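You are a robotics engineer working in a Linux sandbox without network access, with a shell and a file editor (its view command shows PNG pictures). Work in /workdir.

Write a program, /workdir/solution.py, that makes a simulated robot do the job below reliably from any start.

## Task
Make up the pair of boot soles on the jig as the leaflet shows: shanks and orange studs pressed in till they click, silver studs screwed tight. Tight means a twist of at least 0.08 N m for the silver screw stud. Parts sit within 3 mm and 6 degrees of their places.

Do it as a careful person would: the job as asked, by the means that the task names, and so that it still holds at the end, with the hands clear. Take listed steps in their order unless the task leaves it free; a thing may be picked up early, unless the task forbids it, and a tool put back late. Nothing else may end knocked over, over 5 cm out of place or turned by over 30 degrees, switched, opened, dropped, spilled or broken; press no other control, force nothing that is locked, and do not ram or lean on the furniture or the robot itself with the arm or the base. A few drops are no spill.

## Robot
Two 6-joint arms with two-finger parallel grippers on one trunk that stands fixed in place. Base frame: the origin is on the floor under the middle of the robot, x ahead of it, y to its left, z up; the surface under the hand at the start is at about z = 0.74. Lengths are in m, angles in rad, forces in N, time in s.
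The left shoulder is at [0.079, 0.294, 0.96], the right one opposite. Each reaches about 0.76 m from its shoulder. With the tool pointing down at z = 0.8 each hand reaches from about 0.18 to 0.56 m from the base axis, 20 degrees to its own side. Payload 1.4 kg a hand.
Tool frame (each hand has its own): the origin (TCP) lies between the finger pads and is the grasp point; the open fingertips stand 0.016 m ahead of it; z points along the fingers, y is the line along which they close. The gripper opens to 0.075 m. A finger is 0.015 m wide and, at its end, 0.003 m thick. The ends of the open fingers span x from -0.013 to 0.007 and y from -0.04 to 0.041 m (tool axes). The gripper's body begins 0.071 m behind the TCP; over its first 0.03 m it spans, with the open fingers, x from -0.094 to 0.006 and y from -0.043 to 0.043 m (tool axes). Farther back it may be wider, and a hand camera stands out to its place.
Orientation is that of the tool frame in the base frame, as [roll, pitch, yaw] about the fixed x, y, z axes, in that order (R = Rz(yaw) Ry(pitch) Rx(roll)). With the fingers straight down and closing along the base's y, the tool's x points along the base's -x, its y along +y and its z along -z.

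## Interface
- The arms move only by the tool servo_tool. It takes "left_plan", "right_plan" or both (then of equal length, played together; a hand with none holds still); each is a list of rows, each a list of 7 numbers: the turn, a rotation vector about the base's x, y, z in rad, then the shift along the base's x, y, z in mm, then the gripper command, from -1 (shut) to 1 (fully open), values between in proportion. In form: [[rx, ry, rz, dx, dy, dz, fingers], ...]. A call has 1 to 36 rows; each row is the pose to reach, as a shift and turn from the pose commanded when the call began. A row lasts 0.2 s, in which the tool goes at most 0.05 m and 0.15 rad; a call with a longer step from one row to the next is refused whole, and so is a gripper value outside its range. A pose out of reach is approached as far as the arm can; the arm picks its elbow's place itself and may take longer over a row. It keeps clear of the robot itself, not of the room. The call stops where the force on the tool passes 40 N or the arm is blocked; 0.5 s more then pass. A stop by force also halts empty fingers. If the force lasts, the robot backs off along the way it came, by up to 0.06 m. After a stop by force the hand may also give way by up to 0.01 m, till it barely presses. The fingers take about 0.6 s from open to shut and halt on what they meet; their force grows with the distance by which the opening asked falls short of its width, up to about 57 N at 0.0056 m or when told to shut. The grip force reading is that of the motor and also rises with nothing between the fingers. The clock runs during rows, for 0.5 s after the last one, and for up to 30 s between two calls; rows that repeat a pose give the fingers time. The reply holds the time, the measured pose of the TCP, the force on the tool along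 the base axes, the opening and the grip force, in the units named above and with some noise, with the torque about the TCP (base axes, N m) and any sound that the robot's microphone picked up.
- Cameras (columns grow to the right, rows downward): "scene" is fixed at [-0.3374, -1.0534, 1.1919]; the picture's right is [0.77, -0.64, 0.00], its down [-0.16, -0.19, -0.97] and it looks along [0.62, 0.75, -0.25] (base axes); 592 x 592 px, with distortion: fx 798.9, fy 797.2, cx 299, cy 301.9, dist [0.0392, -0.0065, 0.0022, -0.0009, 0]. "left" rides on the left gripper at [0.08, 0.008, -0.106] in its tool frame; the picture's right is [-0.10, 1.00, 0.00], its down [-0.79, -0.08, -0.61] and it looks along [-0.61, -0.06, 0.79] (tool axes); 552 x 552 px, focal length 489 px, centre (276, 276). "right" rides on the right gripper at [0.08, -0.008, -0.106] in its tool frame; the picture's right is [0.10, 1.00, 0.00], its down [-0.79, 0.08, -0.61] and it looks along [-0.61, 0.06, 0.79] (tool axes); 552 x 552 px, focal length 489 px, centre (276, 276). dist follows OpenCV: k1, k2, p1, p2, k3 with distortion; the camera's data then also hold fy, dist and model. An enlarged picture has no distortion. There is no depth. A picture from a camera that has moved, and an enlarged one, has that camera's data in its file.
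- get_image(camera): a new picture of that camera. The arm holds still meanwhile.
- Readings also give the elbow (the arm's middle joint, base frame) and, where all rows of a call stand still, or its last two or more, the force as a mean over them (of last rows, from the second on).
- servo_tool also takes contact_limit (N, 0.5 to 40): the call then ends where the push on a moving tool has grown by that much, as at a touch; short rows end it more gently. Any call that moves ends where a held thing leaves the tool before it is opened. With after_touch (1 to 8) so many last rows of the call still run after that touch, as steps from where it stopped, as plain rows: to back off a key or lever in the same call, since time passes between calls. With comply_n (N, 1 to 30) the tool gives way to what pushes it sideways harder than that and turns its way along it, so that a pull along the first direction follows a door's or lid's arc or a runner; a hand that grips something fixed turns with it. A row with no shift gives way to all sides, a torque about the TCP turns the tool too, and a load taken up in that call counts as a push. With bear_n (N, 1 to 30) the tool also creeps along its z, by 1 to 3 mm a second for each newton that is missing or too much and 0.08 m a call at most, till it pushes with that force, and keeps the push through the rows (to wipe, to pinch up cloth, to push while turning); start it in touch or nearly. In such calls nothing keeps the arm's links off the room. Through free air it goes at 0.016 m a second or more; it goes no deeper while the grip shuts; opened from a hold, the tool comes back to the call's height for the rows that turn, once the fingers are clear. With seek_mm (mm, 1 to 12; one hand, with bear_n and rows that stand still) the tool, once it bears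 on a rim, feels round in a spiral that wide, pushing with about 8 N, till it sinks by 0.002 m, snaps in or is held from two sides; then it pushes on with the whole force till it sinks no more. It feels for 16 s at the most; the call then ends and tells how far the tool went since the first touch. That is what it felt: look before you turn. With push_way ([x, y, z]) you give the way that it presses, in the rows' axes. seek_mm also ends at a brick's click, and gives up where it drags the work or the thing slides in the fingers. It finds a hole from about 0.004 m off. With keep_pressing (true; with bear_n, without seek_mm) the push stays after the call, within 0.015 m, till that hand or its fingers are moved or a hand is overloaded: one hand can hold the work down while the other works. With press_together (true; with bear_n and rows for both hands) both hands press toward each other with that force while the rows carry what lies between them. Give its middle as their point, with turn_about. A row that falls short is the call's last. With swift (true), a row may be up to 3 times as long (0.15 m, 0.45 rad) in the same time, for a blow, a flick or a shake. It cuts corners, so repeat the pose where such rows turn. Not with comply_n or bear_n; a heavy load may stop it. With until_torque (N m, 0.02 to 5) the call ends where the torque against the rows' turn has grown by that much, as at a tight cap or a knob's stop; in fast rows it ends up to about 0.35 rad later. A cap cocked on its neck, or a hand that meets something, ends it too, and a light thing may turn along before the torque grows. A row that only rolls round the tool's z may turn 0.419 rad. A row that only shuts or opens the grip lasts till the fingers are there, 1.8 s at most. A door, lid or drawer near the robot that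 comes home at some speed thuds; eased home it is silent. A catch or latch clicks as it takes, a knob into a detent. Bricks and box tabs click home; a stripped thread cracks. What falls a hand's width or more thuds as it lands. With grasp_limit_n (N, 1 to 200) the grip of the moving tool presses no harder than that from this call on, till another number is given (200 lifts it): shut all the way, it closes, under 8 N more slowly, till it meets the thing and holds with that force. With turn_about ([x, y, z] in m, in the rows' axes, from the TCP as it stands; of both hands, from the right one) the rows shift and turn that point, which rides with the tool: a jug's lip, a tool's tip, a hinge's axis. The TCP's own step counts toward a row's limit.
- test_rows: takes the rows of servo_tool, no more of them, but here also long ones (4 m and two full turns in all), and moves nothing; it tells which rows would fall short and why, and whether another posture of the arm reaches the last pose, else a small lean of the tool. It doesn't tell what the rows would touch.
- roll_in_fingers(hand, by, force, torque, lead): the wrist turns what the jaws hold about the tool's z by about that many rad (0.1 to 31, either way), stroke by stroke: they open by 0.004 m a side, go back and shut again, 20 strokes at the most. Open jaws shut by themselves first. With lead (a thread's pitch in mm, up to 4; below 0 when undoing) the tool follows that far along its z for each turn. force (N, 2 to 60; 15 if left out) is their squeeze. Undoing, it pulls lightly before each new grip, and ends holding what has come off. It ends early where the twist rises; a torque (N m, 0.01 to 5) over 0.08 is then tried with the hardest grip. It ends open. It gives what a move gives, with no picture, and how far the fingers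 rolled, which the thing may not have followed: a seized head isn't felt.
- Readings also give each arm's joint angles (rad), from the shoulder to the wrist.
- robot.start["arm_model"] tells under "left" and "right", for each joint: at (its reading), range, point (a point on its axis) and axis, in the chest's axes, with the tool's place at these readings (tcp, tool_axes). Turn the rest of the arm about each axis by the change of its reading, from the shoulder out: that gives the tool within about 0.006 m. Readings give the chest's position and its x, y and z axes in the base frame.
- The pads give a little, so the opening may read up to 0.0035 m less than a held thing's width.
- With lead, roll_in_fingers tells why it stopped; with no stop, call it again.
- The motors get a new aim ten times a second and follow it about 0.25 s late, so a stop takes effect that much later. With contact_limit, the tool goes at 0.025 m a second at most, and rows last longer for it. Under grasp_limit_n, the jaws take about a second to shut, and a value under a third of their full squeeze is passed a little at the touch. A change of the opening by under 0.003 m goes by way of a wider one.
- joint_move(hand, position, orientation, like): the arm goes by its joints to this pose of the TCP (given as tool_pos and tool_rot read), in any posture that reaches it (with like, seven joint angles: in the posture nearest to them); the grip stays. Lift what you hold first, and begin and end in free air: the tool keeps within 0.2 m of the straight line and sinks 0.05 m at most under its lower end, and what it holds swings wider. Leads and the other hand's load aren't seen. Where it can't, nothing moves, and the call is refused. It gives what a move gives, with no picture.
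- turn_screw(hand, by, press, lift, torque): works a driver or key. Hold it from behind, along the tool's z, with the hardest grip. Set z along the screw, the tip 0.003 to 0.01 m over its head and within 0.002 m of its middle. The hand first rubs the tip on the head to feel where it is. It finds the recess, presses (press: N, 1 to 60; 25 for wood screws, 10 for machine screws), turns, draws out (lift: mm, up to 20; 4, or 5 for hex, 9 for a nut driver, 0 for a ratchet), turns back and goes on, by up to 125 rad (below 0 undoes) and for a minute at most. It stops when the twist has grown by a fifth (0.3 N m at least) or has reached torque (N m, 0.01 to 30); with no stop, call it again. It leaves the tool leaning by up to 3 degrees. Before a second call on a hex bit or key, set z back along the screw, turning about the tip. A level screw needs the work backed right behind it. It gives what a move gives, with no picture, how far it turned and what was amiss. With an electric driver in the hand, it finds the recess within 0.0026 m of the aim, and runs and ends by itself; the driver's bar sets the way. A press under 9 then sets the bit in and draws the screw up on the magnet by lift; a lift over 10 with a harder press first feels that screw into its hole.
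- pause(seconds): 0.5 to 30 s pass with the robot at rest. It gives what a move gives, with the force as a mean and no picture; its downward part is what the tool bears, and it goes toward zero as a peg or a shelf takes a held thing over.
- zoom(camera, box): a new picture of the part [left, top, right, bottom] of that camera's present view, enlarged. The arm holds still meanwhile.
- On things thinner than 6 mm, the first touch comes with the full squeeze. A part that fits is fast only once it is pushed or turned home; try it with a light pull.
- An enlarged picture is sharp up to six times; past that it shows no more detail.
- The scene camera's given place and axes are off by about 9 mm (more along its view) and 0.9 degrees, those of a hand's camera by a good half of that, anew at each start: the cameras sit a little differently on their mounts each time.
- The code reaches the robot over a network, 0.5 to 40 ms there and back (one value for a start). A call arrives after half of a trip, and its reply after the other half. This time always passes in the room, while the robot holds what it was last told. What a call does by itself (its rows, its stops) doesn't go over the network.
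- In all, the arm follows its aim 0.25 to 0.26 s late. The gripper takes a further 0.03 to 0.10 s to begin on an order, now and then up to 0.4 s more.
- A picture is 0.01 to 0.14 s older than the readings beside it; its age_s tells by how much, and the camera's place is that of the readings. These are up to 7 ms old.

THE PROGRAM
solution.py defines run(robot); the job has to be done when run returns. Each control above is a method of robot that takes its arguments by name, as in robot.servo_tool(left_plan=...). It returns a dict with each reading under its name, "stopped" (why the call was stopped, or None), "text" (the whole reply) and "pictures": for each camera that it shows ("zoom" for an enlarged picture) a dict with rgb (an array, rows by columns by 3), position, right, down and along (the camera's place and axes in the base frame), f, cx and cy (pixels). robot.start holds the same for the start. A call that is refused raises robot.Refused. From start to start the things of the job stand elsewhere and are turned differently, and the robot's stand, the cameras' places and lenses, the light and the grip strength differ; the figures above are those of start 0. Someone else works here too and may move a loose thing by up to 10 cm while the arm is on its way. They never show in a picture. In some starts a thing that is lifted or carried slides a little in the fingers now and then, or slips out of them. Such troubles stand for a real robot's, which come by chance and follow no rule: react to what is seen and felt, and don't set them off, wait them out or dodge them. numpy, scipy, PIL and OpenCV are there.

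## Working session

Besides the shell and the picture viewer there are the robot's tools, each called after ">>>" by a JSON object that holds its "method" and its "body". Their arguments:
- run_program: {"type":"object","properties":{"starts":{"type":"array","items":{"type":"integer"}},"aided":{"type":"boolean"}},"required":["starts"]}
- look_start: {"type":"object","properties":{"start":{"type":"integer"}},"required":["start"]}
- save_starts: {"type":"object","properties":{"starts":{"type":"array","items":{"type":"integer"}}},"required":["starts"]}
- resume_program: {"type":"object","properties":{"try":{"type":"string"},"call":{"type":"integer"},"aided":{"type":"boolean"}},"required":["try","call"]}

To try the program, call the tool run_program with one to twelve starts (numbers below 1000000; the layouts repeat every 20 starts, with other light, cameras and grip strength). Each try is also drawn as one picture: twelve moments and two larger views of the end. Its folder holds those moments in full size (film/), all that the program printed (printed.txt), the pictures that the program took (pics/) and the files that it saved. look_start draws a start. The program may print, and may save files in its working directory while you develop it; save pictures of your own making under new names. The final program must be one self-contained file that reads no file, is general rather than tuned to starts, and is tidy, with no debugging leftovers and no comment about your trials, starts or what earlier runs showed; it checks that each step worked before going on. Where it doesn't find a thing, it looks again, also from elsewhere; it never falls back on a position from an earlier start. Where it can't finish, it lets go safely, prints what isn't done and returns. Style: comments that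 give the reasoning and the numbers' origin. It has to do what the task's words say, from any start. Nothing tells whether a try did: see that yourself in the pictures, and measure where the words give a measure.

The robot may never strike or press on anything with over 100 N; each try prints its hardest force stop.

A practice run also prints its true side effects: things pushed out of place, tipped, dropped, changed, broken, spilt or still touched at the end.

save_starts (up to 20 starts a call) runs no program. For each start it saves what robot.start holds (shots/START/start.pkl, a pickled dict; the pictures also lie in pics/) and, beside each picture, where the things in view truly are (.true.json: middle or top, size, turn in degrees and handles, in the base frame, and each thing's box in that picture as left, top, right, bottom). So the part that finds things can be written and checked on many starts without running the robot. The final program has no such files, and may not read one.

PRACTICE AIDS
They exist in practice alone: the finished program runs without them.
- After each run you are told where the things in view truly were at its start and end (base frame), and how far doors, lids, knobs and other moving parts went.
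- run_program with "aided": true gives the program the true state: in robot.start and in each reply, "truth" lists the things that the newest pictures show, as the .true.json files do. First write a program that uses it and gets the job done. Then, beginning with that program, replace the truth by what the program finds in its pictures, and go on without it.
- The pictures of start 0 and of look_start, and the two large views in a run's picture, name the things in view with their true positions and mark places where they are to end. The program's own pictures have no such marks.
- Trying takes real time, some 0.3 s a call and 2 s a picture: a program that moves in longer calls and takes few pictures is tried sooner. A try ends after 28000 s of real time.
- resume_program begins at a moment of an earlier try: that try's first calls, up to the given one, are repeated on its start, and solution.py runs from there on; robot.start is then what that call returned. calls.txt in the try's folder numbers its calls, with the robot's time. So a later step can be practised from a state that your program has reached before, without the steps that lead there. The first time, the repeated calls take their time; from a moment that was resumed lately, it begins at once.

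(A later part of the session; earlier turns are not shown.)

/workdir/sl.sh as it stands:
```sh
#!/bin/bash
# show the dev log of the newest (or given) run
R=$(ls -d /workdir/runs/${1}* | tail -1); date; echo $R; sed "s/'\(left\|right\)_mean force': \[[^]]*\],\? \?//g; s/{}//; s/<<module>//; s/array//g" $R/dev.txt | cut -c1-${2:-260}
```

```bash
cd /workdir; ./sl.sh 045_start112 190 | sed -n '497,516p;600,640p' | grep -v "LAND"; echo; ./sl.sh 045_start120 170 | sed -n '1040,1215p' | grep "=====\|MISS\|PRESS\|PRINT\|jaws\|PLAN"
```

```text
#200 pic 72 left ['see_work', 'enter'] 1.4s
   fit see_jig share 0.86 n 183 x [-1.5 0.9 -0.4 -0.1 0.2 -0.0 -0.0 0.0 0.4 -0.6] doubt [0.2 0.1 0.2 0.1 0.1 0.1] T [494.1 3.5 751.3] [-0.2 0.0 -0.2]
   MISS orange stud [[-0.7, -0.4, 0.7]] lean [0.4 -0.4 0.2] held [9.0 0.0 17.6] tilt 33.8
#201 t=356.8  left press<push<push_held  (4, ([-13.2, 4.9, -22.4])) -> [662.5 69.9 797.1] F [3.9, -0.8, 4.7] M [-0.04, 0.01, 0.0] w 0.0138 56.4  {'heard': 'snap'} 3.7s
   TEXT ['heard: snap']
   PRESS (5,)  moved [-0.4 0.1 -2.4] [0.0 0.0 0.1]
#202 t=358.2  left press<push<push_held  (4, ([13.1, -4.9, 22.4])) -> [663.1 70.5 798.5] F [-2.3, 1.6, -0.8] M [0.0, -0.05, -0.05] w 0.0138 56.3   4.7s
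   PRESS (2,)  moved [0.4 0.7 1.4] [-0.0 -0.1 0.1]
#203 t=359.6  left jaws<let_go<press_in  (3, ([0.0, 0.0, 0.0])) -> [662.8 71.6 797.6] F [1.5, -0.9, 1.3] M [0.0, -0.05, 0.04] w 0.0263 0.1   3.2s
CHECKPOINT before 8 203
===== 8 left orange stud 18:58:28
   PLAN orange stud turn 348 shift 0 [27.0 0.0 0.0]
#204 t=361.1  left go<take<once  (5, ([6.7, 0.7, 30.7])) -> [659.8 73.8 816.3] F [-7.1, 2.6, -1.3] M [-0.03, -0.07, 0.01] w 0.0265 0.1   1.8s
#205 t=364.6  left go<take<once  (14, ([-114.6, 175.5, -11.0])) -> [556.4 248.1 818.0] F [2.7, 0.4, 2.1] M [0.02, 0.02, 0.02] w 0.0326 0.0   2.3s
#206 pic 73 left ['see_loose', 'take'] 1.3s
   fit see_loose share 0.02 n 1 x [-0.0 -0.2 0.0 -0.0 0.0 0.0 0.0 0.0] doubt [2.0 0.6 1.2 0.3 0.3 2.0] T [532.5 237.3 752.5] [-0.0 0.0 -12.1]
PRINT Trying again: the orange stud is no longer where it was seen.
#207 t=366.2  left go<search<locate  (5, ([8.4, 0.8, 31.3])) -> [554.1 248.7 833.8] F [0.0, -0.1, -0.2] M [0.04, 0.0, -0.02] w 0.0326 0.1   1.4s
#208 t=369.7  left go<search<locate  (13, ([-53.9, -33.2, 62.2])) -> [502.4 215.7 906.3] F [-0.2, 0.9, 0.1] M [-0.01, 0.03, 0.01] w 0.0746 0.0   2.6s
#209 pic 74 left ['search', 'locate'] 1.0s
   fit see_loose share 1.00 n 57 x [-1.0 0.2 -0.0 -0.0 -0.0 0.1 -0.3 0.0] doubt [0.4 0.1 0.2 0.3 0.3 2.0] T [530.8 187.6 750.8] [-0.0 -0.0 -11.9]
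#241 t=417.4  left land<settle<take  (10, ([12.8, -3.9, 8.7])) -> [547.5 187.4 782.4] F [-1.9, 0.5, 1.9] M [-0.02, 0.05, -0.03] w 0.0328 0.2   3.8s
#242 t=420.0  left land<settle<take  (10, ([2.8, -0.8, 1.2])) -> [551.4 185.7 783.1] F [-2.5, 0.9, 0.8] M [0.03, 0.07, -0.02] w 0.0328 0.0   3.3s
#243 t=422.6  left land<settle<take  (10, ([0.4, 0.3, 1.0])) -> [551.2 185.9 783.1] F [-2.0, 0.8, 1.4] M [0.02, 0.04, -0.03] w 0.0328 0.1   5.5s
#244 t=425.1  left land<settle<take  (10, ([0.5, 0.1, 0.9])) -> [552.3 185.8 783.5] F [-1.4, 1.5, 0.5] M [0.06, -0.01, 0.0] w 0.0328 0.1   2.6s
#245 t=426.5  left jaws<take<once  (3, ([0.0, 0.0, 0.0])) -> [553.2 185.2 783.2] F [-1.5, 0.7, 0.2] M [-0.02, 0.04, 0.02] w 0.0136 55.7   2.0s
#246 t=430.4  left go<enter<once  (16, ([52.4, -89.8, 32.6])) -> [603.7 98.2 815.3] F [-1.3, 1.0, 0.0] M [0.03, 0.02, -0.03] w 0.0146 55.7   6.8s
#247 pic 87 left ['see_work', 'enter'] 1.5s
   fit measure share 0.23 n 8 x [0.1 0.0 0.1 -0.0 -0.0 -0.0 0.1 -0.1] doubt [1.0 0.2 0.7 0.4 0.3 0.4] T [582.2 102.0 781.4] [0.1 -0.2 -21.9]
   fit measure share 0.25 n 9 x [-2.0 0.1 2.0 0.0 -0.0 -0.0 0.3 0.0] doubt [2.8 0.3 1.9 0.4 0.3 0.4] T [580.3 102.9 783.3] [0.1 -0.2 -21.9]
   fit measure share 0.31 n 11 x [-0.9 -0.0 0.7 -0.0 0.0 0.0 0.2 0.0] doubt [2.2 0.3 1.5 0.4 0.3 0.4] T [579.5 103.2 784.0] [0.1 -0.2 -21.9]
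   fit measure share 0.34 n 12 x [-1.3 -0.3 1.5 -3.0 -1.5 0.5 0.3 -0.0] doubt [3.0 0.4 2.1 2.6 3.3 5.9] T [580.9 102.2 782.9] [-3.2 -1.1 -21.5]
   fit measure share 0.34 n 12 x [-0.3 -0.2 0.0 -3.5 -1.6 0.0 0.1 -0.1] doubt [2.3 0.4 1.7 2.7 3.1 5.9] T [580.5 102.0 782.9] [-6.9 -2.1 -21.4]
   fit measure share 0.37 n 13 x [-5.3 1.9 5.7 1.6 3.7 -0.1 0.4 0.4] doubt [2.3 0.3 1.4 2.1 3.1 6.0] T [577.9 105.7 787.0] [2.4 3.2 -22.0]
   fit measure share 0.47 n 17 x [-1.6 0.3 0.9 1.3 0.9 0.3 0.3 0.2] doubt [2.0 0.3 1.1 1.9 3.1 6.0] T [576.6 106.6 788.0] [3.9 3.8 -21.7]
   fit measure share 0.29 n 10 x [-2.0 -0.3 1.3 -3.5 -0.2 -0.3 0.3 -0.0] doubt [2.9 0.4 2.0 2.6 3.3 5.9] T [581.1 102.0 782.7] [-3.4 0.2 -22.2]
   fit measure share 0.31 n 11 x [-0.3 -0.1 -0.0 -2.7 -2.6 -0.4 0.1 -0.1] doubt [2.3 0.3 1.6 2.7 2.9 5.8] T [580.8 102.0 782.7] [-6.6 -1.8 -22.6]
   fit measure share 0.33 n 12 x [-0.9 -0.2 1.9 -3.9 -2.1 0.4 0.3 -0.1] doubt [2.9 0.4 2.0 2.5 3.1 5.9] T [580.4 102.4 783.2] [-4.1 -1.5 -21.5]
   fit measure share 0.44 n 15 x [-0.5 -0.4 -0.1 -7.2 -0.6 0.3 0.1 -0.0] doubt [2.3 0.3 1.8 3.3 3.0 5.9] T [579.8 102.1 783.2] [-11.4 -0.7 -21.3]
   fit measure share 0.25 n 9 x [-2.2 -0.3 0.8 -3.2 -0.5 -0.2 0.3 -0.0] doubt [2.9 0.4 2.0 2.6 3.3 5.9] T [581.7 101.8 782.2] [-3.1 -0.1 -22.2]
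   fit measure share 0.33 n 12 x [-0.5 -0.1 0.2 -2.8 -1.3 -0.1 0.2 -0.1] doubt [2.3 0.3 1.7 2.3 3.1 5.8] T [581.2 101.9 782.3] [-6.1 -0.9 -22.2]
   fit measure share 0.25 n 9 x [-0.0 -0.1 1.8 -2.6 -0.8 -0.5 0.1 0.0] doubt [2.8 0.4 2.0 2.3 3.2 5.9] T [580.4 102.6 783.1] [-2.7 -0.4 -22.5]
   fit measure share 0.39 n 14 x [-0.5 -0.4 0.4 -2.6 -0.5 0.0 0.1 -0.0] doubt [2.3 0.3 1.6 2.4 3.0 5.9] T [579.7 102.4 783.6] [-5.4 -0.4 -22.4]
PRINT Trying again: the orange stud does not show in the fingers as it should.
#248 t=433.6  left go<enter<once  (11, ([0.0, 0.0, 0.0])) -> [603.2 98.0 813.9] F [-2.0, 1.7, 0.1] M [0.01, -0.01, -0.04] w 0.0145 56.0   5.3s
#249 pic 88 left ['see_work', 'enter'] 1.3s
   fit measure share 0.20 n 7 x [0.1 -0.1 0.2 0.0 -0.0 0.0 0.1 -0.0] doubt [1.0 0.2 0.7 0.4 0.3 0.4] T [581.6 101.7 780.2] [0.1 -0.1 -21.9]
   fit measure share 0.25 n 9 x [-0.3 -0.4 0.8 0.0 -0.0 0.0 0.2 -0.1] doubt [2.8 0.3 1.9 0.4 0.3 0.4] T [581.2 101.5 780.8] [0.1 -0.1 -21.9]
   fit measure share 0.22 n 8 x [-0.1 0.0 0.1 0.0 -0.0 -0.0 0.2 -0.1] doubt [2.3 0.3 1.6 0.4 0.3 0.4] T [581.2 101.6 780.9] [0.1 -0.1 -21.9]
   fit measure share 0.31 n 11 x [0.6 -0.3 0.4 0.2 -4.3 -0.4 0.2 -0.2] doubt [3.3 0.4 2.3 3.3 3.1 5.8] T [582.1 101.4 780.4] [-0.5 -4.4 -22.3]
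   fit measure share 0.36 n 12 x [-0.6 0.1 0.5 -0.9 -2.2 0.6 0.3 -0.1] doubt [2.3 0.4 1.8 3.3 2.9 5.9] T [581.6 101.6 780.8] [-1.9 -6.5 -21.7]
   fit measure share 0.31 n 11 x [0.6 -0.3 0.4 0.2 -4.3 -0.4 0.2 -0.2] doubt [3.3 0.4 2.3 3.3 3.1 5.8] T [582.1 101.4 780.4] [-0.5 -4.4 -22.3]
   fit measure share 0.36 n 12 x [-0.6 0.1 0.5 -0.9 -2.2 0.6 0.3 -0.1] doubt [2.3 0.4 1.8 3.3 2.9 5.9] T [581.6 101.6 780.8] [-1.9 -6.5 -21.7]
   fit measure share 0.50 n 19 x [1.0 -0.8 -1.4 -10.6 -4.3 0.4 -0.0 -0.2] doubt [2.8 0.4 1.9 2.9 3.7 5.7] T [583.2 100.3 778.6] [-11.2 -2.3 -21.5]
   fit measure share 0.55 n 21 x [-0.9 -0.4 0.4 -4.1 3.7 -0.4 0.0 0.2] doubt [2.1 0.2 1.7 2.3 3.1 5.6] T [582.1 100.3 779.0] [-14.6 2.1 -22.4]
   fit measure share 0.33 n 13 x [-0.3 -1.0 -0.0 -5.9 -0.1 -0.1 -0.0 0.0] doubt [3.6 0.3 2.7 4.0 2.9 5.8] T [580.1 101.3 780.0] [-5.7 0.9 -22.0]
   fit measure share 0.59 n 22 x [0.2 -0.1 0.2 -10.4 1.8 0.0 -0.1 0.1] doubt [2.3 0.2 1.7 1.8 2.5 5.6] T [580.2 101.0 780.2] [-15.7 4.6 -22.0]

   PRESS (2,)  moved [-0.2 0.2 -0.3] [-0.2 0.0 0.0]
   MISS silver stud [[0.2, -3.1, 8.8]] lean [0.3 -0.3 -0.1] held [1.6 -0.1 19.9] tilt 13.6
   PRESS (2,) {'stir': 1.5} moved [3.4 0.0 -0.8] [0.3 -0.5 -0.3]
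   MISS silver stud [[3.7, 1.7, 8.0]] lean [0.3 -0.2 -0.3] held [0.3 0.0 21.9] tilt 13.6
   PRESS (2,) {'stir': 1.5} moved [-0.2 0.2 -0.1] [0.0 -0.0 -0.3]
   MISS silver stud [[0.1, -1.7, 7.6]] lean [-0.1 0.3 -0.2] held [0.3 -0.0 21.9] tilt 13.5
   PRESS (2,) {'stir': 1.5} moved [3.3 1.5 -2.1] [0.3 -0.4 -0.1]
   MISS silver stud [[5.5, 2.9, 8.0]] lean [0.4 -0.5 -0.1] held [0.3 0.0 21.9] tilt 13.5
   PRESS (2,) {'stir': 1.5} moved [-1.3 0.9 -2.9] [-0.5 0.3 0.0]
   MISS silver stud [[0.1, -1.2, 7.0]] lean [-0.1 0.1 0.2] held [0.3 0.0 21.9] tilt 13.2
   PRESS (2,) {'stir': 1.5} moved [0.4 0.7 -1.5] [-0.0 -0.2 -0.2]
   MISS silver stud [[1.7, 4.3, 7.8]] lean [-0.2 0.0 -0.1] held [0.3 0.0 21.8] tilt 13.1
   PRESS (2,) {'stir': 1.5} moved [0.4 -0.6 -2.3] [-0.0 -0.2 -0.1]
   MISS silver stud [[0.0, -1.3, 7.1]] lean [-0.0 -0.3 -0.1] held [0.3 -0.0 21.8] tilt 13.1
   PRESS (2,) {'stir': 1.5} moved [0.8 0.4 -1.0] [-0.0 -0.2 -0.1]
   MISS silver stud [[3.6, 2.6, 8.0]] lean [0.3 0.1 0.0] held [0.3 0.0 21.8] tilt 13.5
PRINT Trying again: the silver stud did not find its place.
   PRESS (2,)  moved [2.1 0.1 -2.0] [0.3 -0.3 0.1]
   MISS silver stud [[0.0, -1.4, 7.1]] lean [0.1 -0.3 -0.0] held [0.3 0.0 21.8] tilt 13.1
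```

```bash
cd /workdir && ls && wc -l src/*.py && cat build.sh && cat src/g_run.py
```

```text
__pycache__
build.sh
dev
mont.py
pics
runs
shots
show.py
sl.sh
solution.py
src
src_v1
src_v10
src_v11
src_v12
src_v2
src_v3
src_v4
src_v5
src_v6
src_v7
src_v8
src_v9
start0
tw.sh
  119 src/a_geom.py
   74 src/b_parts.py
  476 src/c_vision.py
   47 src/d_joints.py
  238 src/e_arm.py
  574 src/f_work.py
   34 src/g_run.py
 1562 total
#!/bin/bash
# usage: build.sh [suffix files]
cd /workdir; cat src/[a-y]_*.py "$@" > solution.py; python3 -m py_compile solution.py; wc -l solution.py
# The leaflet's order. No side is named for the clamp bar: it is laid by the arm that finds it.
ORDER = [("sole", "right"), ("sole", "left"), ("clamp bar", None), ("shank", "right"), ("shank", "left"),
         ("orange studs", "left"), ("orange studs", "right"), ("silver studs", "right"), ("silver studs", "left")]


def run(robot):
    fitted, todo = [], list(ORDER)
    workers = {side: Worker(robot, side, fitted) for side in SIDES}

    def use(side):
        """The arms share the space over the jig, so the other one stands aside."""
        workers["left" if side == "right" else "right"].park()
        workers[side].parked = False
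        return workers[side]

    try:
        for side in SIDES:
            persist(lambda: use(side).survey())
        while todo:
            kind, side = todo[0]
            worker = use(side or ("right" if use("right").finds(BAR) else "left"))
            for put, part, seat in worker.steps(kind):
                put(part, seat)
                fitted.append((part, seat))
            todo.pop(0)
        print("Both soles are made up.")
    except Trouble as trouble:
        print(f"Stopped, because {trouble}. Not done or not finished:",
              ", ".join(f"{side or 'the'} {kind}" for kind, side in todo))
    for worker in sorted(workers.values(), key=lambda w: w.parked):
        try:
            persist(worker.withdraw, 2)
        except Trouble as trouble:
            print(f"The {worker.side} hand could not stand aside, because {trouble}.")
```

```bash
cd /workdir && sed -n 1,330p src/f_work.py
```

```text
# ---------------------------------------------------------------- the work

def persist(step, tries=12):
    """Repeats a step that runs into trouble; each try begins by looking again."""
    for left in reversed(range(tries)):
        try:
            return step()
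        except Trouble as trouble:
            if not left:
                raise
            print(f"Trying again: {trouble}.")


class Worker:
    """One arm, which makes up the sole on its side, and what it has found out.

    `fitted`, shared by both, lists what is on the jig as (part, seat in the jig's frame)."""

    # Where to aim at each try to get pegs into holes, in mm along and across the camera's line of
    # sight, which tells depth worst. The chamfers catch within 1.6 mm.
    AIMS = [(0, 0), (-1.6, 0), (1.6, 0), (-3.2, 0), (3.2, 0), (0, 1.3), (0, -1.3)]

    def __init__(self, robot, side, fitted):
        self.arm, self.side, self.sign, self.fitted = Arm(robot, side), side, SIDES[side], fitted
        self.sole = SOLES[side]
        self.jig = self.tray = None
        self.loose = []                     # (part, pose) of what was last seen lying about
        self.mistakes = 0                   # how often the part now wanted was not where it seemed
        self.part = self.held = None        # what is in the hand, and its pose in the tool's frame
        self.taken = None                   # that pose as it was when the fingers closed
        self.felt = False                   # whether its distance from the camera is known by touch
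        self.fast = False                   # whether it has been put in, so that it must not be lifted
        self.parked = False

    def park(self):
        if not self.parked:
            self.arm.go(hand_pose(np.array([0.3, self.sign * 0.36, TABLE_Z + 0.2]), 0, 0))
        self.parked = True

    # ---- finding things

    def search(self, what, spot, first):
        """Looks down at the bench from one place after another, until spot(view) finds the thing."""
        places = [(x, self.sign * y) for x in (0.43, 0.33, 0.53) for y in (0.3, 0.4, 0.18, 0.06, -0.04)]
        for x, y in [first] + sorted(places, key=lambda p: norm(np.subtract(p, first))):
            self.arm.go(hand_pose(np.array([x, y, TABLE_Z + 0.16]), 0, 15 * DEG * (x > 0.5)), FULL_OPENING)
            found = spot(self.arm.look())
            if found is not None:
                return found
        raise Trouble(f"the {self.side} hand did not find the {what}")

    def jig_marks(self, sides):
        """What shows of the jig on these sides: the printed outline, or the sole that covers it.
        Until both soles are on, the plate's edges count as well."""
        seated = [side for side in sides if any(part is SOLES[side] for part, _ in self.fitted)]
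        bare = [print_marks(side) for side in sides if side not in seated]
        bare += [plate_sides()] if bare else []
        return lambda view, T: bare + [m.placed(sole_seat(side)) for side in seated
                                       for m in SOLES[side].marks(view, T @ sole_seat(side))]

    def survey(self):
        """Finds the sole and the jig, and from several views of them the errors of camera and arm."""
        arm, s, sightings, mounts = self.arm, self.sign, [], []

        def keep(thing, z, fit):
            """Returns the thing's pose in the light of all sightings so far."""
            seen = inv(fit.view.camera) @ fit.T
            sightings.append((thing, z, arm.q, seen @ pose(MIDDLE)))
            mounts.extend(m for m in [arm.find_mount(fit.view)] if m is not None)
            if mounts:
                arm.mount = nudged(arm.mount, np.median([gap(arm.mount, m) for m in mounts], axis=0))
            arm.calibrate(sightings)
            return arm.T @ arm.mount @ seen

        def look_again(T, marks, point, heading, tilt):
            arm.go(hand_pose(at(T, np.array(point) * MM), yaw_of(T) + heading * DEG, tilt * DEG))
            view = arm.look()
            fits = (Fit(view, marks, T, slack(8, 8, 2, 2), MIDDLE, search) for search in (40, 80))
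            return next((fit for fit in fits if good(fit, 100, 0.7)), None)

        # Someone may shift the sole between two looks, so each sighting of it stands alone.
        top = BOARD_Z + SOLE_THICK
        self.tray = keep("sole", top, self.search(self.sole.name, self.sole.sight, (0.42, s * 0.4)))
        fit = look_again(self.tray, self.sole.marks, (40, 0, 50), 0, 42)
        self.loose = [(self.sole, keep("sole again", top, fit))] if fit else []
        self.jig = keep("jig", JIG_Z, self.search("jig", sight_jig, (0.41, s * 0.04)))
        for place in ((0, s * 50, 100), -s * 85, 15), ((100, s * 50, 75), -s * 25, 43):
            fit = look_again(self.jig, self.jig_marks(SIDES), *place)
            if fit is None:
                raise Trouble(f"the {self.side} hand lost sight of the jig")
            self.jig = keep("jig", JIG_Z, fit)
        if not mounts:
            raise Trouble(f"the {self.side} camera did not make out its fingers")

        # A held sole hides its pins and most of the print. So the jig is measured now, with the
        # empty hand, in the very posture in which the sole will be brought.
        seat = raised(self.jig @ sole_seat(self.side), HEEL_PIN)
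        arm.go(arm.over(self.grip_at(seat @ self.sole.waist, self.tilt_for(self.sole, sole_seat(self.side))), 8 * MM))
        fit = Fit(arm.look(), self.jig_marks(SIDES), self.jig, slack(3, 2, 0.7, 1), MIDDLE, 20)
        if not good(fit, 60, 0.7):
            raise Trouble(f"the {self.side} hand did not see the jig from close by")
        self.jig = fit.T

    def locate(self, part):
        """The nearest loose part of this kind; looks for it if none is known."""
        def known():
            return min((T for kind, T in self.loose if kind is part), key=lambda T: T[0, 3], default=None)

        def spot(view):
            kinds = [part] if part is self.sole else [BAR, SHANK, ORANGE, SILVER]
            self.loose = [(kind, T) for kind in kinds for T in kind.find(view)
                          if not (kind.pegged and self.on_jig(T))]
            return known()
        if known() is not None:
            return known()
        # The small parts stand in line some 130 mm inward of where the sole lay. After a mistake
        # the look comes from a little to the side, so that the fingers hide something else.
        first = at(self.tray, [-50 * MM, 0 if part is self.sole else -self.sign * 130 * MM, 0])[:2]
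        aside = [(0, 0), (0.05, 0), (0, 0.05), (0, -0.05)][self.mistakes % 4]
        return self.search(part.name, spot, first + aside)

    def on_jig(self, T):
        x, y, _ = at(inv(self.jig), T[:3, 3]) - MIDDLE
        return max(abs(x), abs(y)) < 0.14       # the plate, and 10 mm or more round it

    # ---- taking

    @staticmethod
    def grip_at(waist, tilt, skew=0.0, roll=0.0, opening=0.0):
        """The tool's pose with the lower fingertip 1.6 mm over a part's waist."""
        tilt = min(tilt + np.arcsin(waist[2, 0]), 48 * DEG)
        point = waist[:3, 3] + UP * (1.6 * MM + abs(np.sin(roll)) * opening / 2)
        corner = CORNER * [min(1, tilt / (45 * DEG)) ** 2, 1, 1]       # upright fingers take it in their middle
        return hand_pose(point + UP * (CORNER - corner)[0] * np.sin(tilt), yaw_of(waist) + skew, tilt, roll, corner)

    def tilt_for(self, part, seat):
        """The least lean of the fingers with which the arm reaches this seat. Beyond 47 degrees
        the camera would come down on the parts behind."""
        waist = raised(self.jig @ seat @ part.waist, part.pins[0][1])
        for tilt in np.arange(part.least_tilt, 48, 2) * DEG:
            if self.arm.reaches(self.grip_at(waist, tilt)):
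                break
        return tilt

    @staticmethod
    def opening_for(part, skew, roll):
        """9 mm to spare on each side; less when the fingers lean sideways, as one then stands high."""
        return min(FULL_OPENING, (part.width + 25 * MM * abs(np.sin(skew))) / np.cos(skew) + (12 if roll else 18) * MM
                   + FULL_OPENING * (part.width > 0.04))

    def crowding(self, part, T, shift, skew, others):
        """How many points of the others' outlines are met by the open fingers, or by the part as they turn it."""
        waist = T @ part.waist @ pose([-shift, 0, 0])
        met = np.zeros(len(others), bool)
        for turn in np.linspace(0, skew, 5)[1:]:
            x, y, _ = at(inv(waist @ pose(R=rot(UP * turn))), others).T
            met |= (abs(x - shift) < np.ptp(part.body[:, 0]) / 2 + 2 * MM) & (abs(y) < part.width / 2 + 2 * MM)
        # Up to a stud's height, a leaning finger is 40 mm long and 5 mm thick.
        met |= (abs(x + 8 * MM) < 20 * MM) & (abs(y) < self.opening_for(part, skew, 0) / 2 + 5 * MM)
        return met.sum()

    def outlines(self):
        return np.vstack([np.zeros((0, 3))] + [at(P, kind.footprint()) for kind, P in self.loose])

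    def plan_grip(self, part, T, tilt):
        """The turn by which to take a part, how far short of its waist, and the tilt, skew and roll of
        the fingers: within reach, near the tilt asked, and if it can be with the other parts out of the way."""
        arm, options, others = self.arm, [], self.outlines()
        places = np.array([P[:3, 3] - T[:3, 3] for _, P in self.loose]).reshape(-1, 3)
        for turn in np.arange(0, 2 * np.pi - 1e-6, part.period):
            turned = T @ pose(R=rot(UP * turn))
            off = wrap(yaw_of(turned @ part.waist) - arm.bearing(turned @ part.waist))
            if abs(off) > 150 * DEG:
                continue
            way = -np.sign(off) * DEG
            in_line = np.clip(1 - abs(places @ turned[:3, 1]) / (16 * MM), 0, 1).sum()      # these spoil the view
            for shift, skew in product(part.shifts, part.skews):
                cost = (abs(off) / DEG / 10 + 5 * in_line + shift + skew
                        + 30 * self.crowding(part, turned, shift * MM, skew * way, others))
                options += [(cost + more + 3 * roll, turn, shift * MM, tilt + more * DEG, skew * way, roll * way)
                            for more, roll in product(range(0, max(1, 45 - int(tilt / DEG)), 2), part.rolls)]
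        for _, turn, shift, *grip in sorted(options):
            if arm.reaches(self.grip_at(T @ pose(R=rot(UP * turn)) @ part.waist @ pose([-shift, 0, 0]), *grip)):
                return turn, shift, grip
        raise Trouble(f"the {part.name} lies out of the {self.side} hand's reach")

    def see_loose(self, part, guess, room):
        view, wide = self.arm.look(), 1 + (room[0] > 5 * MM)
        fit = Fit(view, part.marks, guess, room, part.middle, 30 * wide)
        # Glare can wipe out half of a long outline, but what is left is still plenty.
        if (good(fit, 30, 0.5) or good(fit, 45, 0.33)) and norm(gap(guess, fit.T)[:3]) < 15 * MM * wide:
            return fit.T
        # The bar may only lie higher or lower than it seemed, which shows best from close by.
        near = [(BAR, T) for T in BAR.find(view)] if part is BAR else []
        self.loose, self.mistakes = self.loose + near if near else [], self.mistakes + 1
        raise Trouble(f"the {part.name} is no longer where it was seen")

    def draw_aside(self, bar, length):
        """Moves the hand on the level, the way that gives the bar most room. The soft arm stays some 10 mm short."""
        arm = self.arm
        others = np.vstack([at(self.jig, along(PLATE, 5 * MM)[0]), self.outlines()])

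        def cost(way):
            """What comes within 20 mm of the bar counts against a way, and so does each 10 mm more of reach."""
            gaps = BAR.gaps(bar, np.vstack([others - way * 0.3, others - way * 0.7]))
            return np.maximum(1 - gaps / (20 * MM), 0).sum() + way @ arm.outward(bar) / (10 * MM)
        arm.play(arm.line(arm.sent, arm.reachable(pose(min(circle(length, n=16), key=cost)) @ arm.sent), 5 * MM))

    def shove(self, bar, tilt):
        """Makes room for a finger. Shut fingers slide on the bar's top, so their corner hooks into its nearer hole."""
        holes = [at(bar, point + UP * BAR.body[:, 2].max()) for point, _ in BAR.pins]
        hole = min(holes, key=lambda point: point @ self.arm.outward(bar))
        self.poise(hole, tilt)
        self.arm.press(hole, 3, stir=1.5)
        self.draw_aside(bar, 35 * MM)

    def poise(self, top, tilt):
        """Brings the shut fingers to 2 mm over a point."""
        above = hand_pose(top + UP * 2 * MM, heading_of(self.arm.T), tilt, held=CORNER)
        self.arm.go(self.arm.over(above, 10 * MM), 0)
        self.arm.settle(above)

    def take(self, part, tilt):
        arm = self.arm
        T = self.locate(part)
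        self.loose = [(kind, P) for kind, P in self.loose if P is not T]
        turn, shift, grip = self.plan_grip(part, part.unrolled(T), tilt)
        opening = self.opening_for(part, *grip[1:])
        T, waist = T @ pose(R=rot(UP * turn)), part.waist @ pose([-shift, 0, 0])

        def tool():
            return self.grip_at(part.unrolled(T) @ waist, *grip, opening)

        def give_up(why, shove):
            if part is BAR and shove:
                self.shove(part.unrolled(T), grip[0])
            self.loose = []
            raise Trouble(f"the {part.name} {why}")

        arm.go(arm.over(tool(), 22 * MM), opening)
        if part.settled(T) is T:        # it seems to be propped up on something; only a close look tells
            T = self.see_loose(part, T, slack(8, 8, 4, 4))
        propped = part.settled(T) is T
        T = self.see_loose(part, part.settled(T), slack(2, 1.2, 0.3, 2))
        too_high = -arm.land(raised(tool(), 1.5 * MM))[2]
        if part is BAR and too_high > 5.5 * MM:     # in free air a landing misses by 4 mm at most
            give_up("left no room for a finger", True)
        T = self.see_loose(part, T, slack(2, 1, 0.3, 2))
        if part is not self.sole and not propped:
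            # The camera sees a small part at a grazing angle, so its distance hangs on the height
            # of the ground. A light touch with the fingertips tells that height. The touch also
            # takes up play in the joints, so the place across the fingers is kept from before it.
            arm.press(arm.fingertips(), 2)
            touched = self.see_loose(part, raised(T, arm.fingertips()[2] - T[2, 3]), slack(3, 0.2, 0.3, 2))
            across = rot(UP * heading_of(arm.T))[:, 1]
            T = pose(across * (gap(touched, T)[:3] @ across)) @ touched
        arm.settle(tool())
        # Fingers that close askew ride up on a part, the more so away from its middle. Where that
        # would leave a poor grip they only turn it, for the next try: each 1 mm to spare leaves 3 degrees.
        askew = abs(grip[1]) > (7 if shift else 31) * DEG
        arm.jaws(part.width + (8 if abs(grip[1]) > 31 * DEG else 1.5) * MM if askew else 0)
        width, arm.clicked = arm.opening, False
        on_edge = part is BAR and abs(width - BAR.body[:, 2].max()) < 3 * MM
        if askew or abs(width - part.width) > 4 * MM and not on_edge:
            arm.jaws(opening)
            give_up("lay askew" if askew else f"let the fingers close to {width / MM:.0f} mm", not askew)
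        # The closing fingers centre the part and square it up, but leave its pitch.
        T = part.unrolled(T) @ waist
        T = inv(arm.T) @ flat(*T[:3, 3], heading_of(arm.T)) @ pose(R=rot([0, -np.arcsin(T[2, 0]) * propped, 0]))
        T[1, 3] = 0
        self.part, self.mistakes = part, 0
        self.held = self.taken = T @ inv(waist)
        if part is BAR and BAR.gaps(self.carried(), self.outlines()).min(initial=1) < 4 * MM:
            self.draw_aside(self.carried(), 22 * MM)    # rising against a shank, it would fling that out of the board
        if on_edge:     # leaning by over 29 degrees it falls flat, unless a rising finger rights it again
            self.put_back(pose(UP * 11 * MM, rot([self.sign * 45 * DEG, 0, 0])))
            arm.creep(arm.T @ pose([0, 0, -30 * MM]))
            give_up("stood on its edge", False)

    def put_back(self, lie):
        """Lays the part in the hand on the board, where the sole lay."""
        x, y, _ = at(self.tray, MIDDLE - self.part.middle)
        self.arm.go(flat(x, y, BOARD_Z + self.part.top, yaw_of(self.tray)) @ lie @ inv(self.held))
        self.let_go()

    # ---- putting

    def carried(self):
        return self.arm.T @ self.held

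    def sight(self):
        """The direction from the camera to the held part."""
        way = self.carried()[:3, 3] - (self.arm.T @ self.arm.mount)[:3, 3]
        return way / norm(way)

    def see_held(self, view, floor):
        """Measures how the part sits in the fingers; what is below `floor` is in a hole."""
        arm, part = self.arm, self.part

        def measure(T, shift, pitch, search):
            # Between the pads it can slide and pitch, but hardly anything else.
            room = np.r_[np.array([1, 0.5, 1]) * shift * MM, np.array([1.2, 1, 1.2]) * pitch * DEG]
            return Fit(view, lambda *seen: part.marks(*seen, floor), T, room, part.waist[:3, 3], search)
        fit = measure(self.carried(), 1.2, part.pitch, 4)
        drift = gap(self.held, self.taken)
        if norm(drift[:3]) > 5 * MM or norm(drift[3:]) > 4 * DEG:       # an earlier picture or touch may have misled
            unmoved = measure(arm.T @ self.taken, 1.2, part.pitch, 4)
            if unmoved.count > fit.count:
                self.held, self.felt, fit = self.taken, False, unmoved
        # It may have slid, most likely lengthways. A new place must fit clearly better.
        guess, length = self.carried(), np.ptp(part.body[:, 0])
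        for slide, pitch, search in [(0, part.pitch, 16), (0, 5, 32), (0, 5, 56)] + [
                (k * length / 16, 5, 32) for k in (1, -1, 2, -2)]:
            if not good(fit, 20, part.sure):
                moved = measure(measure(guess @ pose([slide, 0, 0]), 5, pitch, search).T, 3.5, pitch, 4)
                fit = moved if good(moved, 1.3 * fit.count, 0.9 * part.sure) else fit
        if not good(fit, 12, 0.35):
            raise Trouble(f"the {part.name} does not show in the fingers as it should")
        # A small part's size tells its distance to some 3 mm only. Unless it has plainly slid,
        # the distance is kept from the grip, or as it was felt.
        shift, sight = fit.T[:3, 3] - guess[:3, 3], self.sight()
        slid = norm(np.cross(shift, sight)) > 1.5 * MM
        keep = (part.pegged or self.felt) and not (slid and abs(shift @ sight) > 4 * MM)
        self.held = inv(arm.T) @ pose(-sight * (shift @ sight) * keep) @ fit.T
        self.felt &= not slid

    def see_jig(self, view, jig, room):
        sides = [self.side] if self.part.pegged else SIDES
        for kind, seat in self.fitted:
            if kind not in [SOLES[side] for side in sides]:
```

```bash
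cd /workdir && sed -n 330,574p src/f_work.py
```

```text
            if kind not in [SOLES[side] for side in sides]:
                kind.hide(view, jig @ seat)
        fit = Fit(view, self.jig_marks(sides), jig, room, MIDDLE, 20 if room[0] > 1.5 * MM else 8)
        for search in (24, 56):         # play in the wrist can tip the whole view by some degrees
            if not good(fit, 25, 0.7):
                wide = Fit(view, self.jig_marks(sides), jig, slack(search / 6, search / 12, 1, 1), MIDDLE, search)
                fit = wide if good(wide, 1.3 * fit.count, 0.45) else fit
        if not good(fit, 25, 0.33):     # under the light, a sole's near edge is blue on the same blue
            raise Trouble(f"the {self.side} hand does not see where the {self.part.name} goes")
        return fit.T

    def see_work(self, jig, near=True, sunk=False):
        """Measures the part in the hand and the jig in one picture; returns the jig. A small part
        that may have `sunk` in is not measured: the rings and studs behind it would spoil that."""
        view = self.arm.look()
        if self.arm.opening < self.part.width - 4 * MM:
            raise Trouble(f"the {self.part.name} slipped out of the fingers")
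        if not (sunk and self.part.pegged):
            self.see_held(view, (jig @ sole_seat(self.side))[2, 3])
        self.part.hide(view, self.carried())
        if self.part is self.sole:      # too little shows to tell more than the play in the first joint
            return self.see_jig(view, self.jig, np.array([0.5 * MM, 1.5 * MM, 0.4 * MM, *[0.2 * DEG] * 3]))
        return self.see_jig(view, jig, slack(1.5, 0.3, 0.2, 0.5) if near else slack(3, 2, 1, 1))

    def misses(self, seat):
        """How far each of the held part's pegs or holes is from its place."""
        points = np.array([point for point, _ in self.part.pins])
        return at(self.carried(), points) - at(seat, points)

    def hover(self, seat, aside):
        """The tool's pose with the held part 2 mm short of meeting its seat. The press that
        follows draws the hand inward by a third of that."""
        aside = aside + self.arm.outward(seat) * 0.7 * MM
        return pose(aside) @ raised(seat, self.part.pins[0][1] + 2 * MM) @ inv(self.held)

    def feel(self, jig, seat, beside):
        """Sets the held part down beside its place, where its height is known. Along the line of
        sight that gives its distance: to 0.25 mm in height, against 1.5 mm from the grip."""
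        arm = self.arm
        for _ in range(4):
            arm.land(self.hover(jig @ seat, beside))
            arm.press(self.carried()[:3, 3], 2)
            jig = self.see_work(jig, near=False)
            misses, sight = self.misses(jig @ seat), self.sight()
            short = self.part.pins[0][1] - misses[:, 2].min()
            # Near the hole's axis, or standing too low, it may have slipped in.
            if norm(misses[:, :2], axis=1).min() > 2.8 * MM and short < 2.5 * MM:
                farther = short * sight[2] / (sight[2] ** 2 + (0.25 / 1.5) ** 2)
                self.held, self.felt = inv(arm.T) @ pose(sight * farther) @ self.carried(), True
                break
        return jig

    def enter(self, seat):
        """Brings the held part down until its pegs are in their holes, or its holes on their pins.
        Returns the jig as last seen.

        A peg that has missed sticks where it stands, so each new try begins with a lift."""
        arm, part, jig = self.arm, self.part, self.jig
        (lead, first), *rest = part.pins
        later = [(point, height) for point, height in rest if height < first]
        lead = lead if later else np.mean([point for point, _ in part.pins], 0)

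        def is_in(mouth, jig):
            """At the hole and plainly below its mouth; or so near its axis that it could not rest on the rim."""
            misses = self.misses(jig @ seat) - UP * (mouth - part.entered)
            return (misses[:, 2].max() < 0 and norm(misses[:, :2], axis=1).min() < 4.5 * MM
                    or norm(misses + UP * part.entered, axis=1).max() < 1.6 * MM)

        beside = rot(UP * arm.bearing(jig @ seat)) @ [-1, self.sign, 0] * (3.8 if part.pegged else 5.3) * MM
        arm.go(arm.over(self.hover(jig @ seat, beside * (part is not self.sole)), 10 * MM))
        jig, self.felt = self.see_work(jig, near=False), False
        for aim in self.AIMS:
            if not self.felt and part is not self.sole:
                jig = self.feel(jig, seat, beside)
            aside = rot(UP * heading_of(arm.T)) @ [*aim, 0] * MM * (0.35 if part is self.sole else 1)
            for _ in range(4):
                arm.land(self.hover(jig @ seat, aside))
                jig = self.see_work(jig)
                if norm(gap(arm.T, self.hover(jig @ seat, aside))[:2]) < 0.8 * MM:
                    break
            arm.press(at(self.carried(), lead), 2, stir=1.5)
            if not arm.clicked and not is_in(first, self.see_work(jig, sunk=True)):
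                continue
            for point, mouth in later:      # gently: pushed so far from the grip, a sole pivots in the fingers
                arm.creep(raised(jig @ seat, mouth - 5 * MM) @ inv(self.held))
                arm.press(at(self.carried(), point), 0, stir=1)
            if all(is_in(mouth, self.see_work(jig)) for _, mouth in later):
                return jig
        raise Trouble(f"the {part.name} did not find its place")

    def proud(self, jig, seat, sunk=False):
        """How high the held part stands over its seat. Its pegs are in their holes, so it must
        be where the line of sight passes over them."""
        miss, sight = self.misses(self.see_work(jig, False, sunk) @ seat).mean(0), self.sight()
        return miss[2] - sight[2] * (miss[:2] @ sight[:2]) / (sight[:2] @ sight[:2])

    def let_go(self):
        self.arm.jaws(self.part.width + 12 * MM)
        self.part, self.held, self.fast = None, None, False

    def bring(self, part, seat, start):
        """Takes a part, enters it and begins with start(jig), as often as need be. Returns the jig."""
        def once():
            if self.part and self.arm.opening < part.width - 4 * MM:
                self.part, self.loose = None, []
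            if self.part is None:
                self.take(part, self.tilt_for(part, seat))
            jig = self.enter(seat)
            start(jig)
            self.fast = True
            return jig
        return persist(once)

    # ---- the leaflet's steps

    def lay(self, part, seat):
        """A sole or the bar: onto the pins, and down until it rests."""
        def lower(jig):
            for _ in range(3):
                self.arm.creep(raised(jig @ seat, -3 * MM) @ inv(self.held))
                jig = self.see_work(jig)
                if self.misses(jig @ seat)[:, 2].max() < 1.5 * MM:
                    return
            raise Trouble(f"the {part.name} sticks on its pins")
        self.bring(part, seat, lower)
        self.let_go()

    def push(self, point):
        """Harder and harder until it clicks, which takes about 5 N. Returns whether it did.
        It eases off to 2 N only: below that the arm rises, and some 2 N pull a stud out again."""
        arm = self.arm
        for force in (5, 7.5, 10):
            if arm.clicked or arm.press(point, force):
                break
        arm.press(point, 2)
        return arm.clicked

    def press_in(self, part, seat):
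        """A shank or an orange stud."""
        arm = self.arm

        def push_held(jig):
            if not self.push(self.carried()[:3, 3]) and self.proud(jig, seat, sunk=True) > 3 * MM:
                raise Trouble(f"the {part.name} did not go in")
        top = at(self.bring(part, seat, push_held) @ seat, UP * part.body[:, 2].max())
        self.let_go()

        def push_on_top():
            """Freed from the grip it stands straight in its holes, and the shut fingers press it home."""
            self.poise(top, self.tilt_for(part, seat))
            if not self.push(top):
                raise Trouble(f"the {part.name} did not click")
        if not arm.clicked:
            persist(push_on_top, 3)

    def screw_in(self, part, seat):
        """A silver stud: half turns with a light grip, then a measured twist."""
        arm, strokes = self.arm, iter(range(1, 20))
        grip = lead = None

        def start_of(jig, stroke):
            return raised(jig @ seat, max(0, THREAD_LENGTH - stroke * THREAD_PITCH / 2)) @ inv(grip)

        def half_turn(jig, stroke):
            """Commanded poses, clockwise, 7.5 degrees apart."""
            return [pose(lead) @ arm.aim(about((jig @ seat)[:3, 3], -UP * a) @ start_of(jig, stroke))
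                    for a in np.linspace(0, np.pi, 25)]

        def start_thread(jig):
            """With a third of the push that entered it. A light pull then tells whether it may be let go:
            in free air that lifts the hand by over 3 mm."""
            nonlocal grip, lead
            grip, lead = self.held, arm.lead[:3] + gap(arm.rest, arm.sent)[:3] / 3
            arm.send(half_turn(jig, 0)[1:], until_torque=0.15)
            arm.rest, height = arm.sent, arm.T[2, 3]
            arm.press(self.carried()[:3, 3], -2)
            if arm.T[2, 3] > height + 2.5 * MM:
                raise Trouble(f"the thread of the {part.name} did not take")
            arm.press(self.carried()[:3, 3], 0)

        def turn_home():
            nonlocal lead
            for stroke in strokes:
                start, path = start_of(jig, stroke), half_turn(jig, stroke)
                turned = wrap(heading_of(start) - heading_of(arm.T) - np.pi / 2) + np.pi / 2
                arm.set_jaws(26 * MM)       # clear of the hexagon's corners
                arm.send([arm.sent] + path[int(np.clip(turned / np.pi * 24, 0, 24)):0:-3] + path[:1] * 2, swift=True)
                lead = np.clip(lead + 0.6 * gap(arm.T, start)[:3], -4 * MM, 4 * MM)
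                arm.jaws(part.width - 3 * MM)
                if arm.opening < part.width - 2 * MM:
                    raise Trouble(f"the {part.name} is no longer between the fingers")
                # A swift stroke would overshoot the stop, so the one that may reach it is slow.
                path, swift = half_turn(jig, stroke), (stroke + 1) * THREAD_PITCH / 2 < THREAD_LENGTH
                stopped = arm.send(path[3::3] if swift else path[1:], until_torque=0.15, swift=swift)
                # Tight too early, it may be jammed rather than home; then its height has to tell.
                if stopped and self.tighten((jig @ seat)[:3, 3]) and (not swift or self.proud(jig, seat) < 1.5 * MM):
                    return
            raise Trouble(f"the {part.name} did not get tight")
        jig = self.bring(part, seat, start_thread)
        persist(turn_home, 3)
        self.let_go()

    def tighten(self, axis):
        """Winds up the wrist by some 0.1 N m a step. As much again of the reading may be its own
        friction, so a reading of 0.25 leaves well over the 0.08 N m that is asked."""
        arm = self.arm
        for _ in range(10):
            arm.send([about(axis, -UP * 0.012) @ arm.sent] * 2)
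            if arm.twist() > 0.25:
                arm.send([arm.read] * 2)
                return True
        return False

    def seat_on_sole(self, xy, yaw):
        """A seat in the jig's frame; yaw(bearing) gives the heading of the fingers there."""
        seat = sole_seat(self.side) @ pose(on_sole(self.side, xy))
        return seat @ pose(R=rot(UP * yaw(self.arm.bearing(self.jig @ seat) - yaw_of(self.jig))))

    def steps(self, kind):
        """For each part of this kind: how it is put in, the part, and its seat in the jig's frame."""
        if kind == "sole":
            return [(self.lay, self.sole, sole_seat(self.side))]
        if kind == "clamp bar":
            return [(self.lay, BAR, flat(0, 0, SOLE_THICK, -self.sign * np.pi / 2))]
        if kind == "shank":
            return [(self.press_in, SHANK, self.seat_on_sole(np.mean(SHANK_HOLES, 0), lambda b: 0))]
        if kind == "orange studs":
            return [(self.press_in, ORANGE, self.seat_on_sole(xy, lambda b: b)) for xy in ORANGE_HOLES]
        return [(self.screw_in, SILVER, self.seat_on_sole(xy, lambda b: b + np.pi / 2)) for xy in SILVER_HOLES]

    def finds(self, part):
        try:
            return self.locate(part) is not None
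        except Trouble:
            return False

    def withdraw(self):
        """Lets go of what is still in the hand, and stands aside."""
        if self.fast:
            self.let_go()
        elif self.part:
            self.put_back(pose(UP * PEG_LENGTH * self.part.pegged))
        self.park()
```

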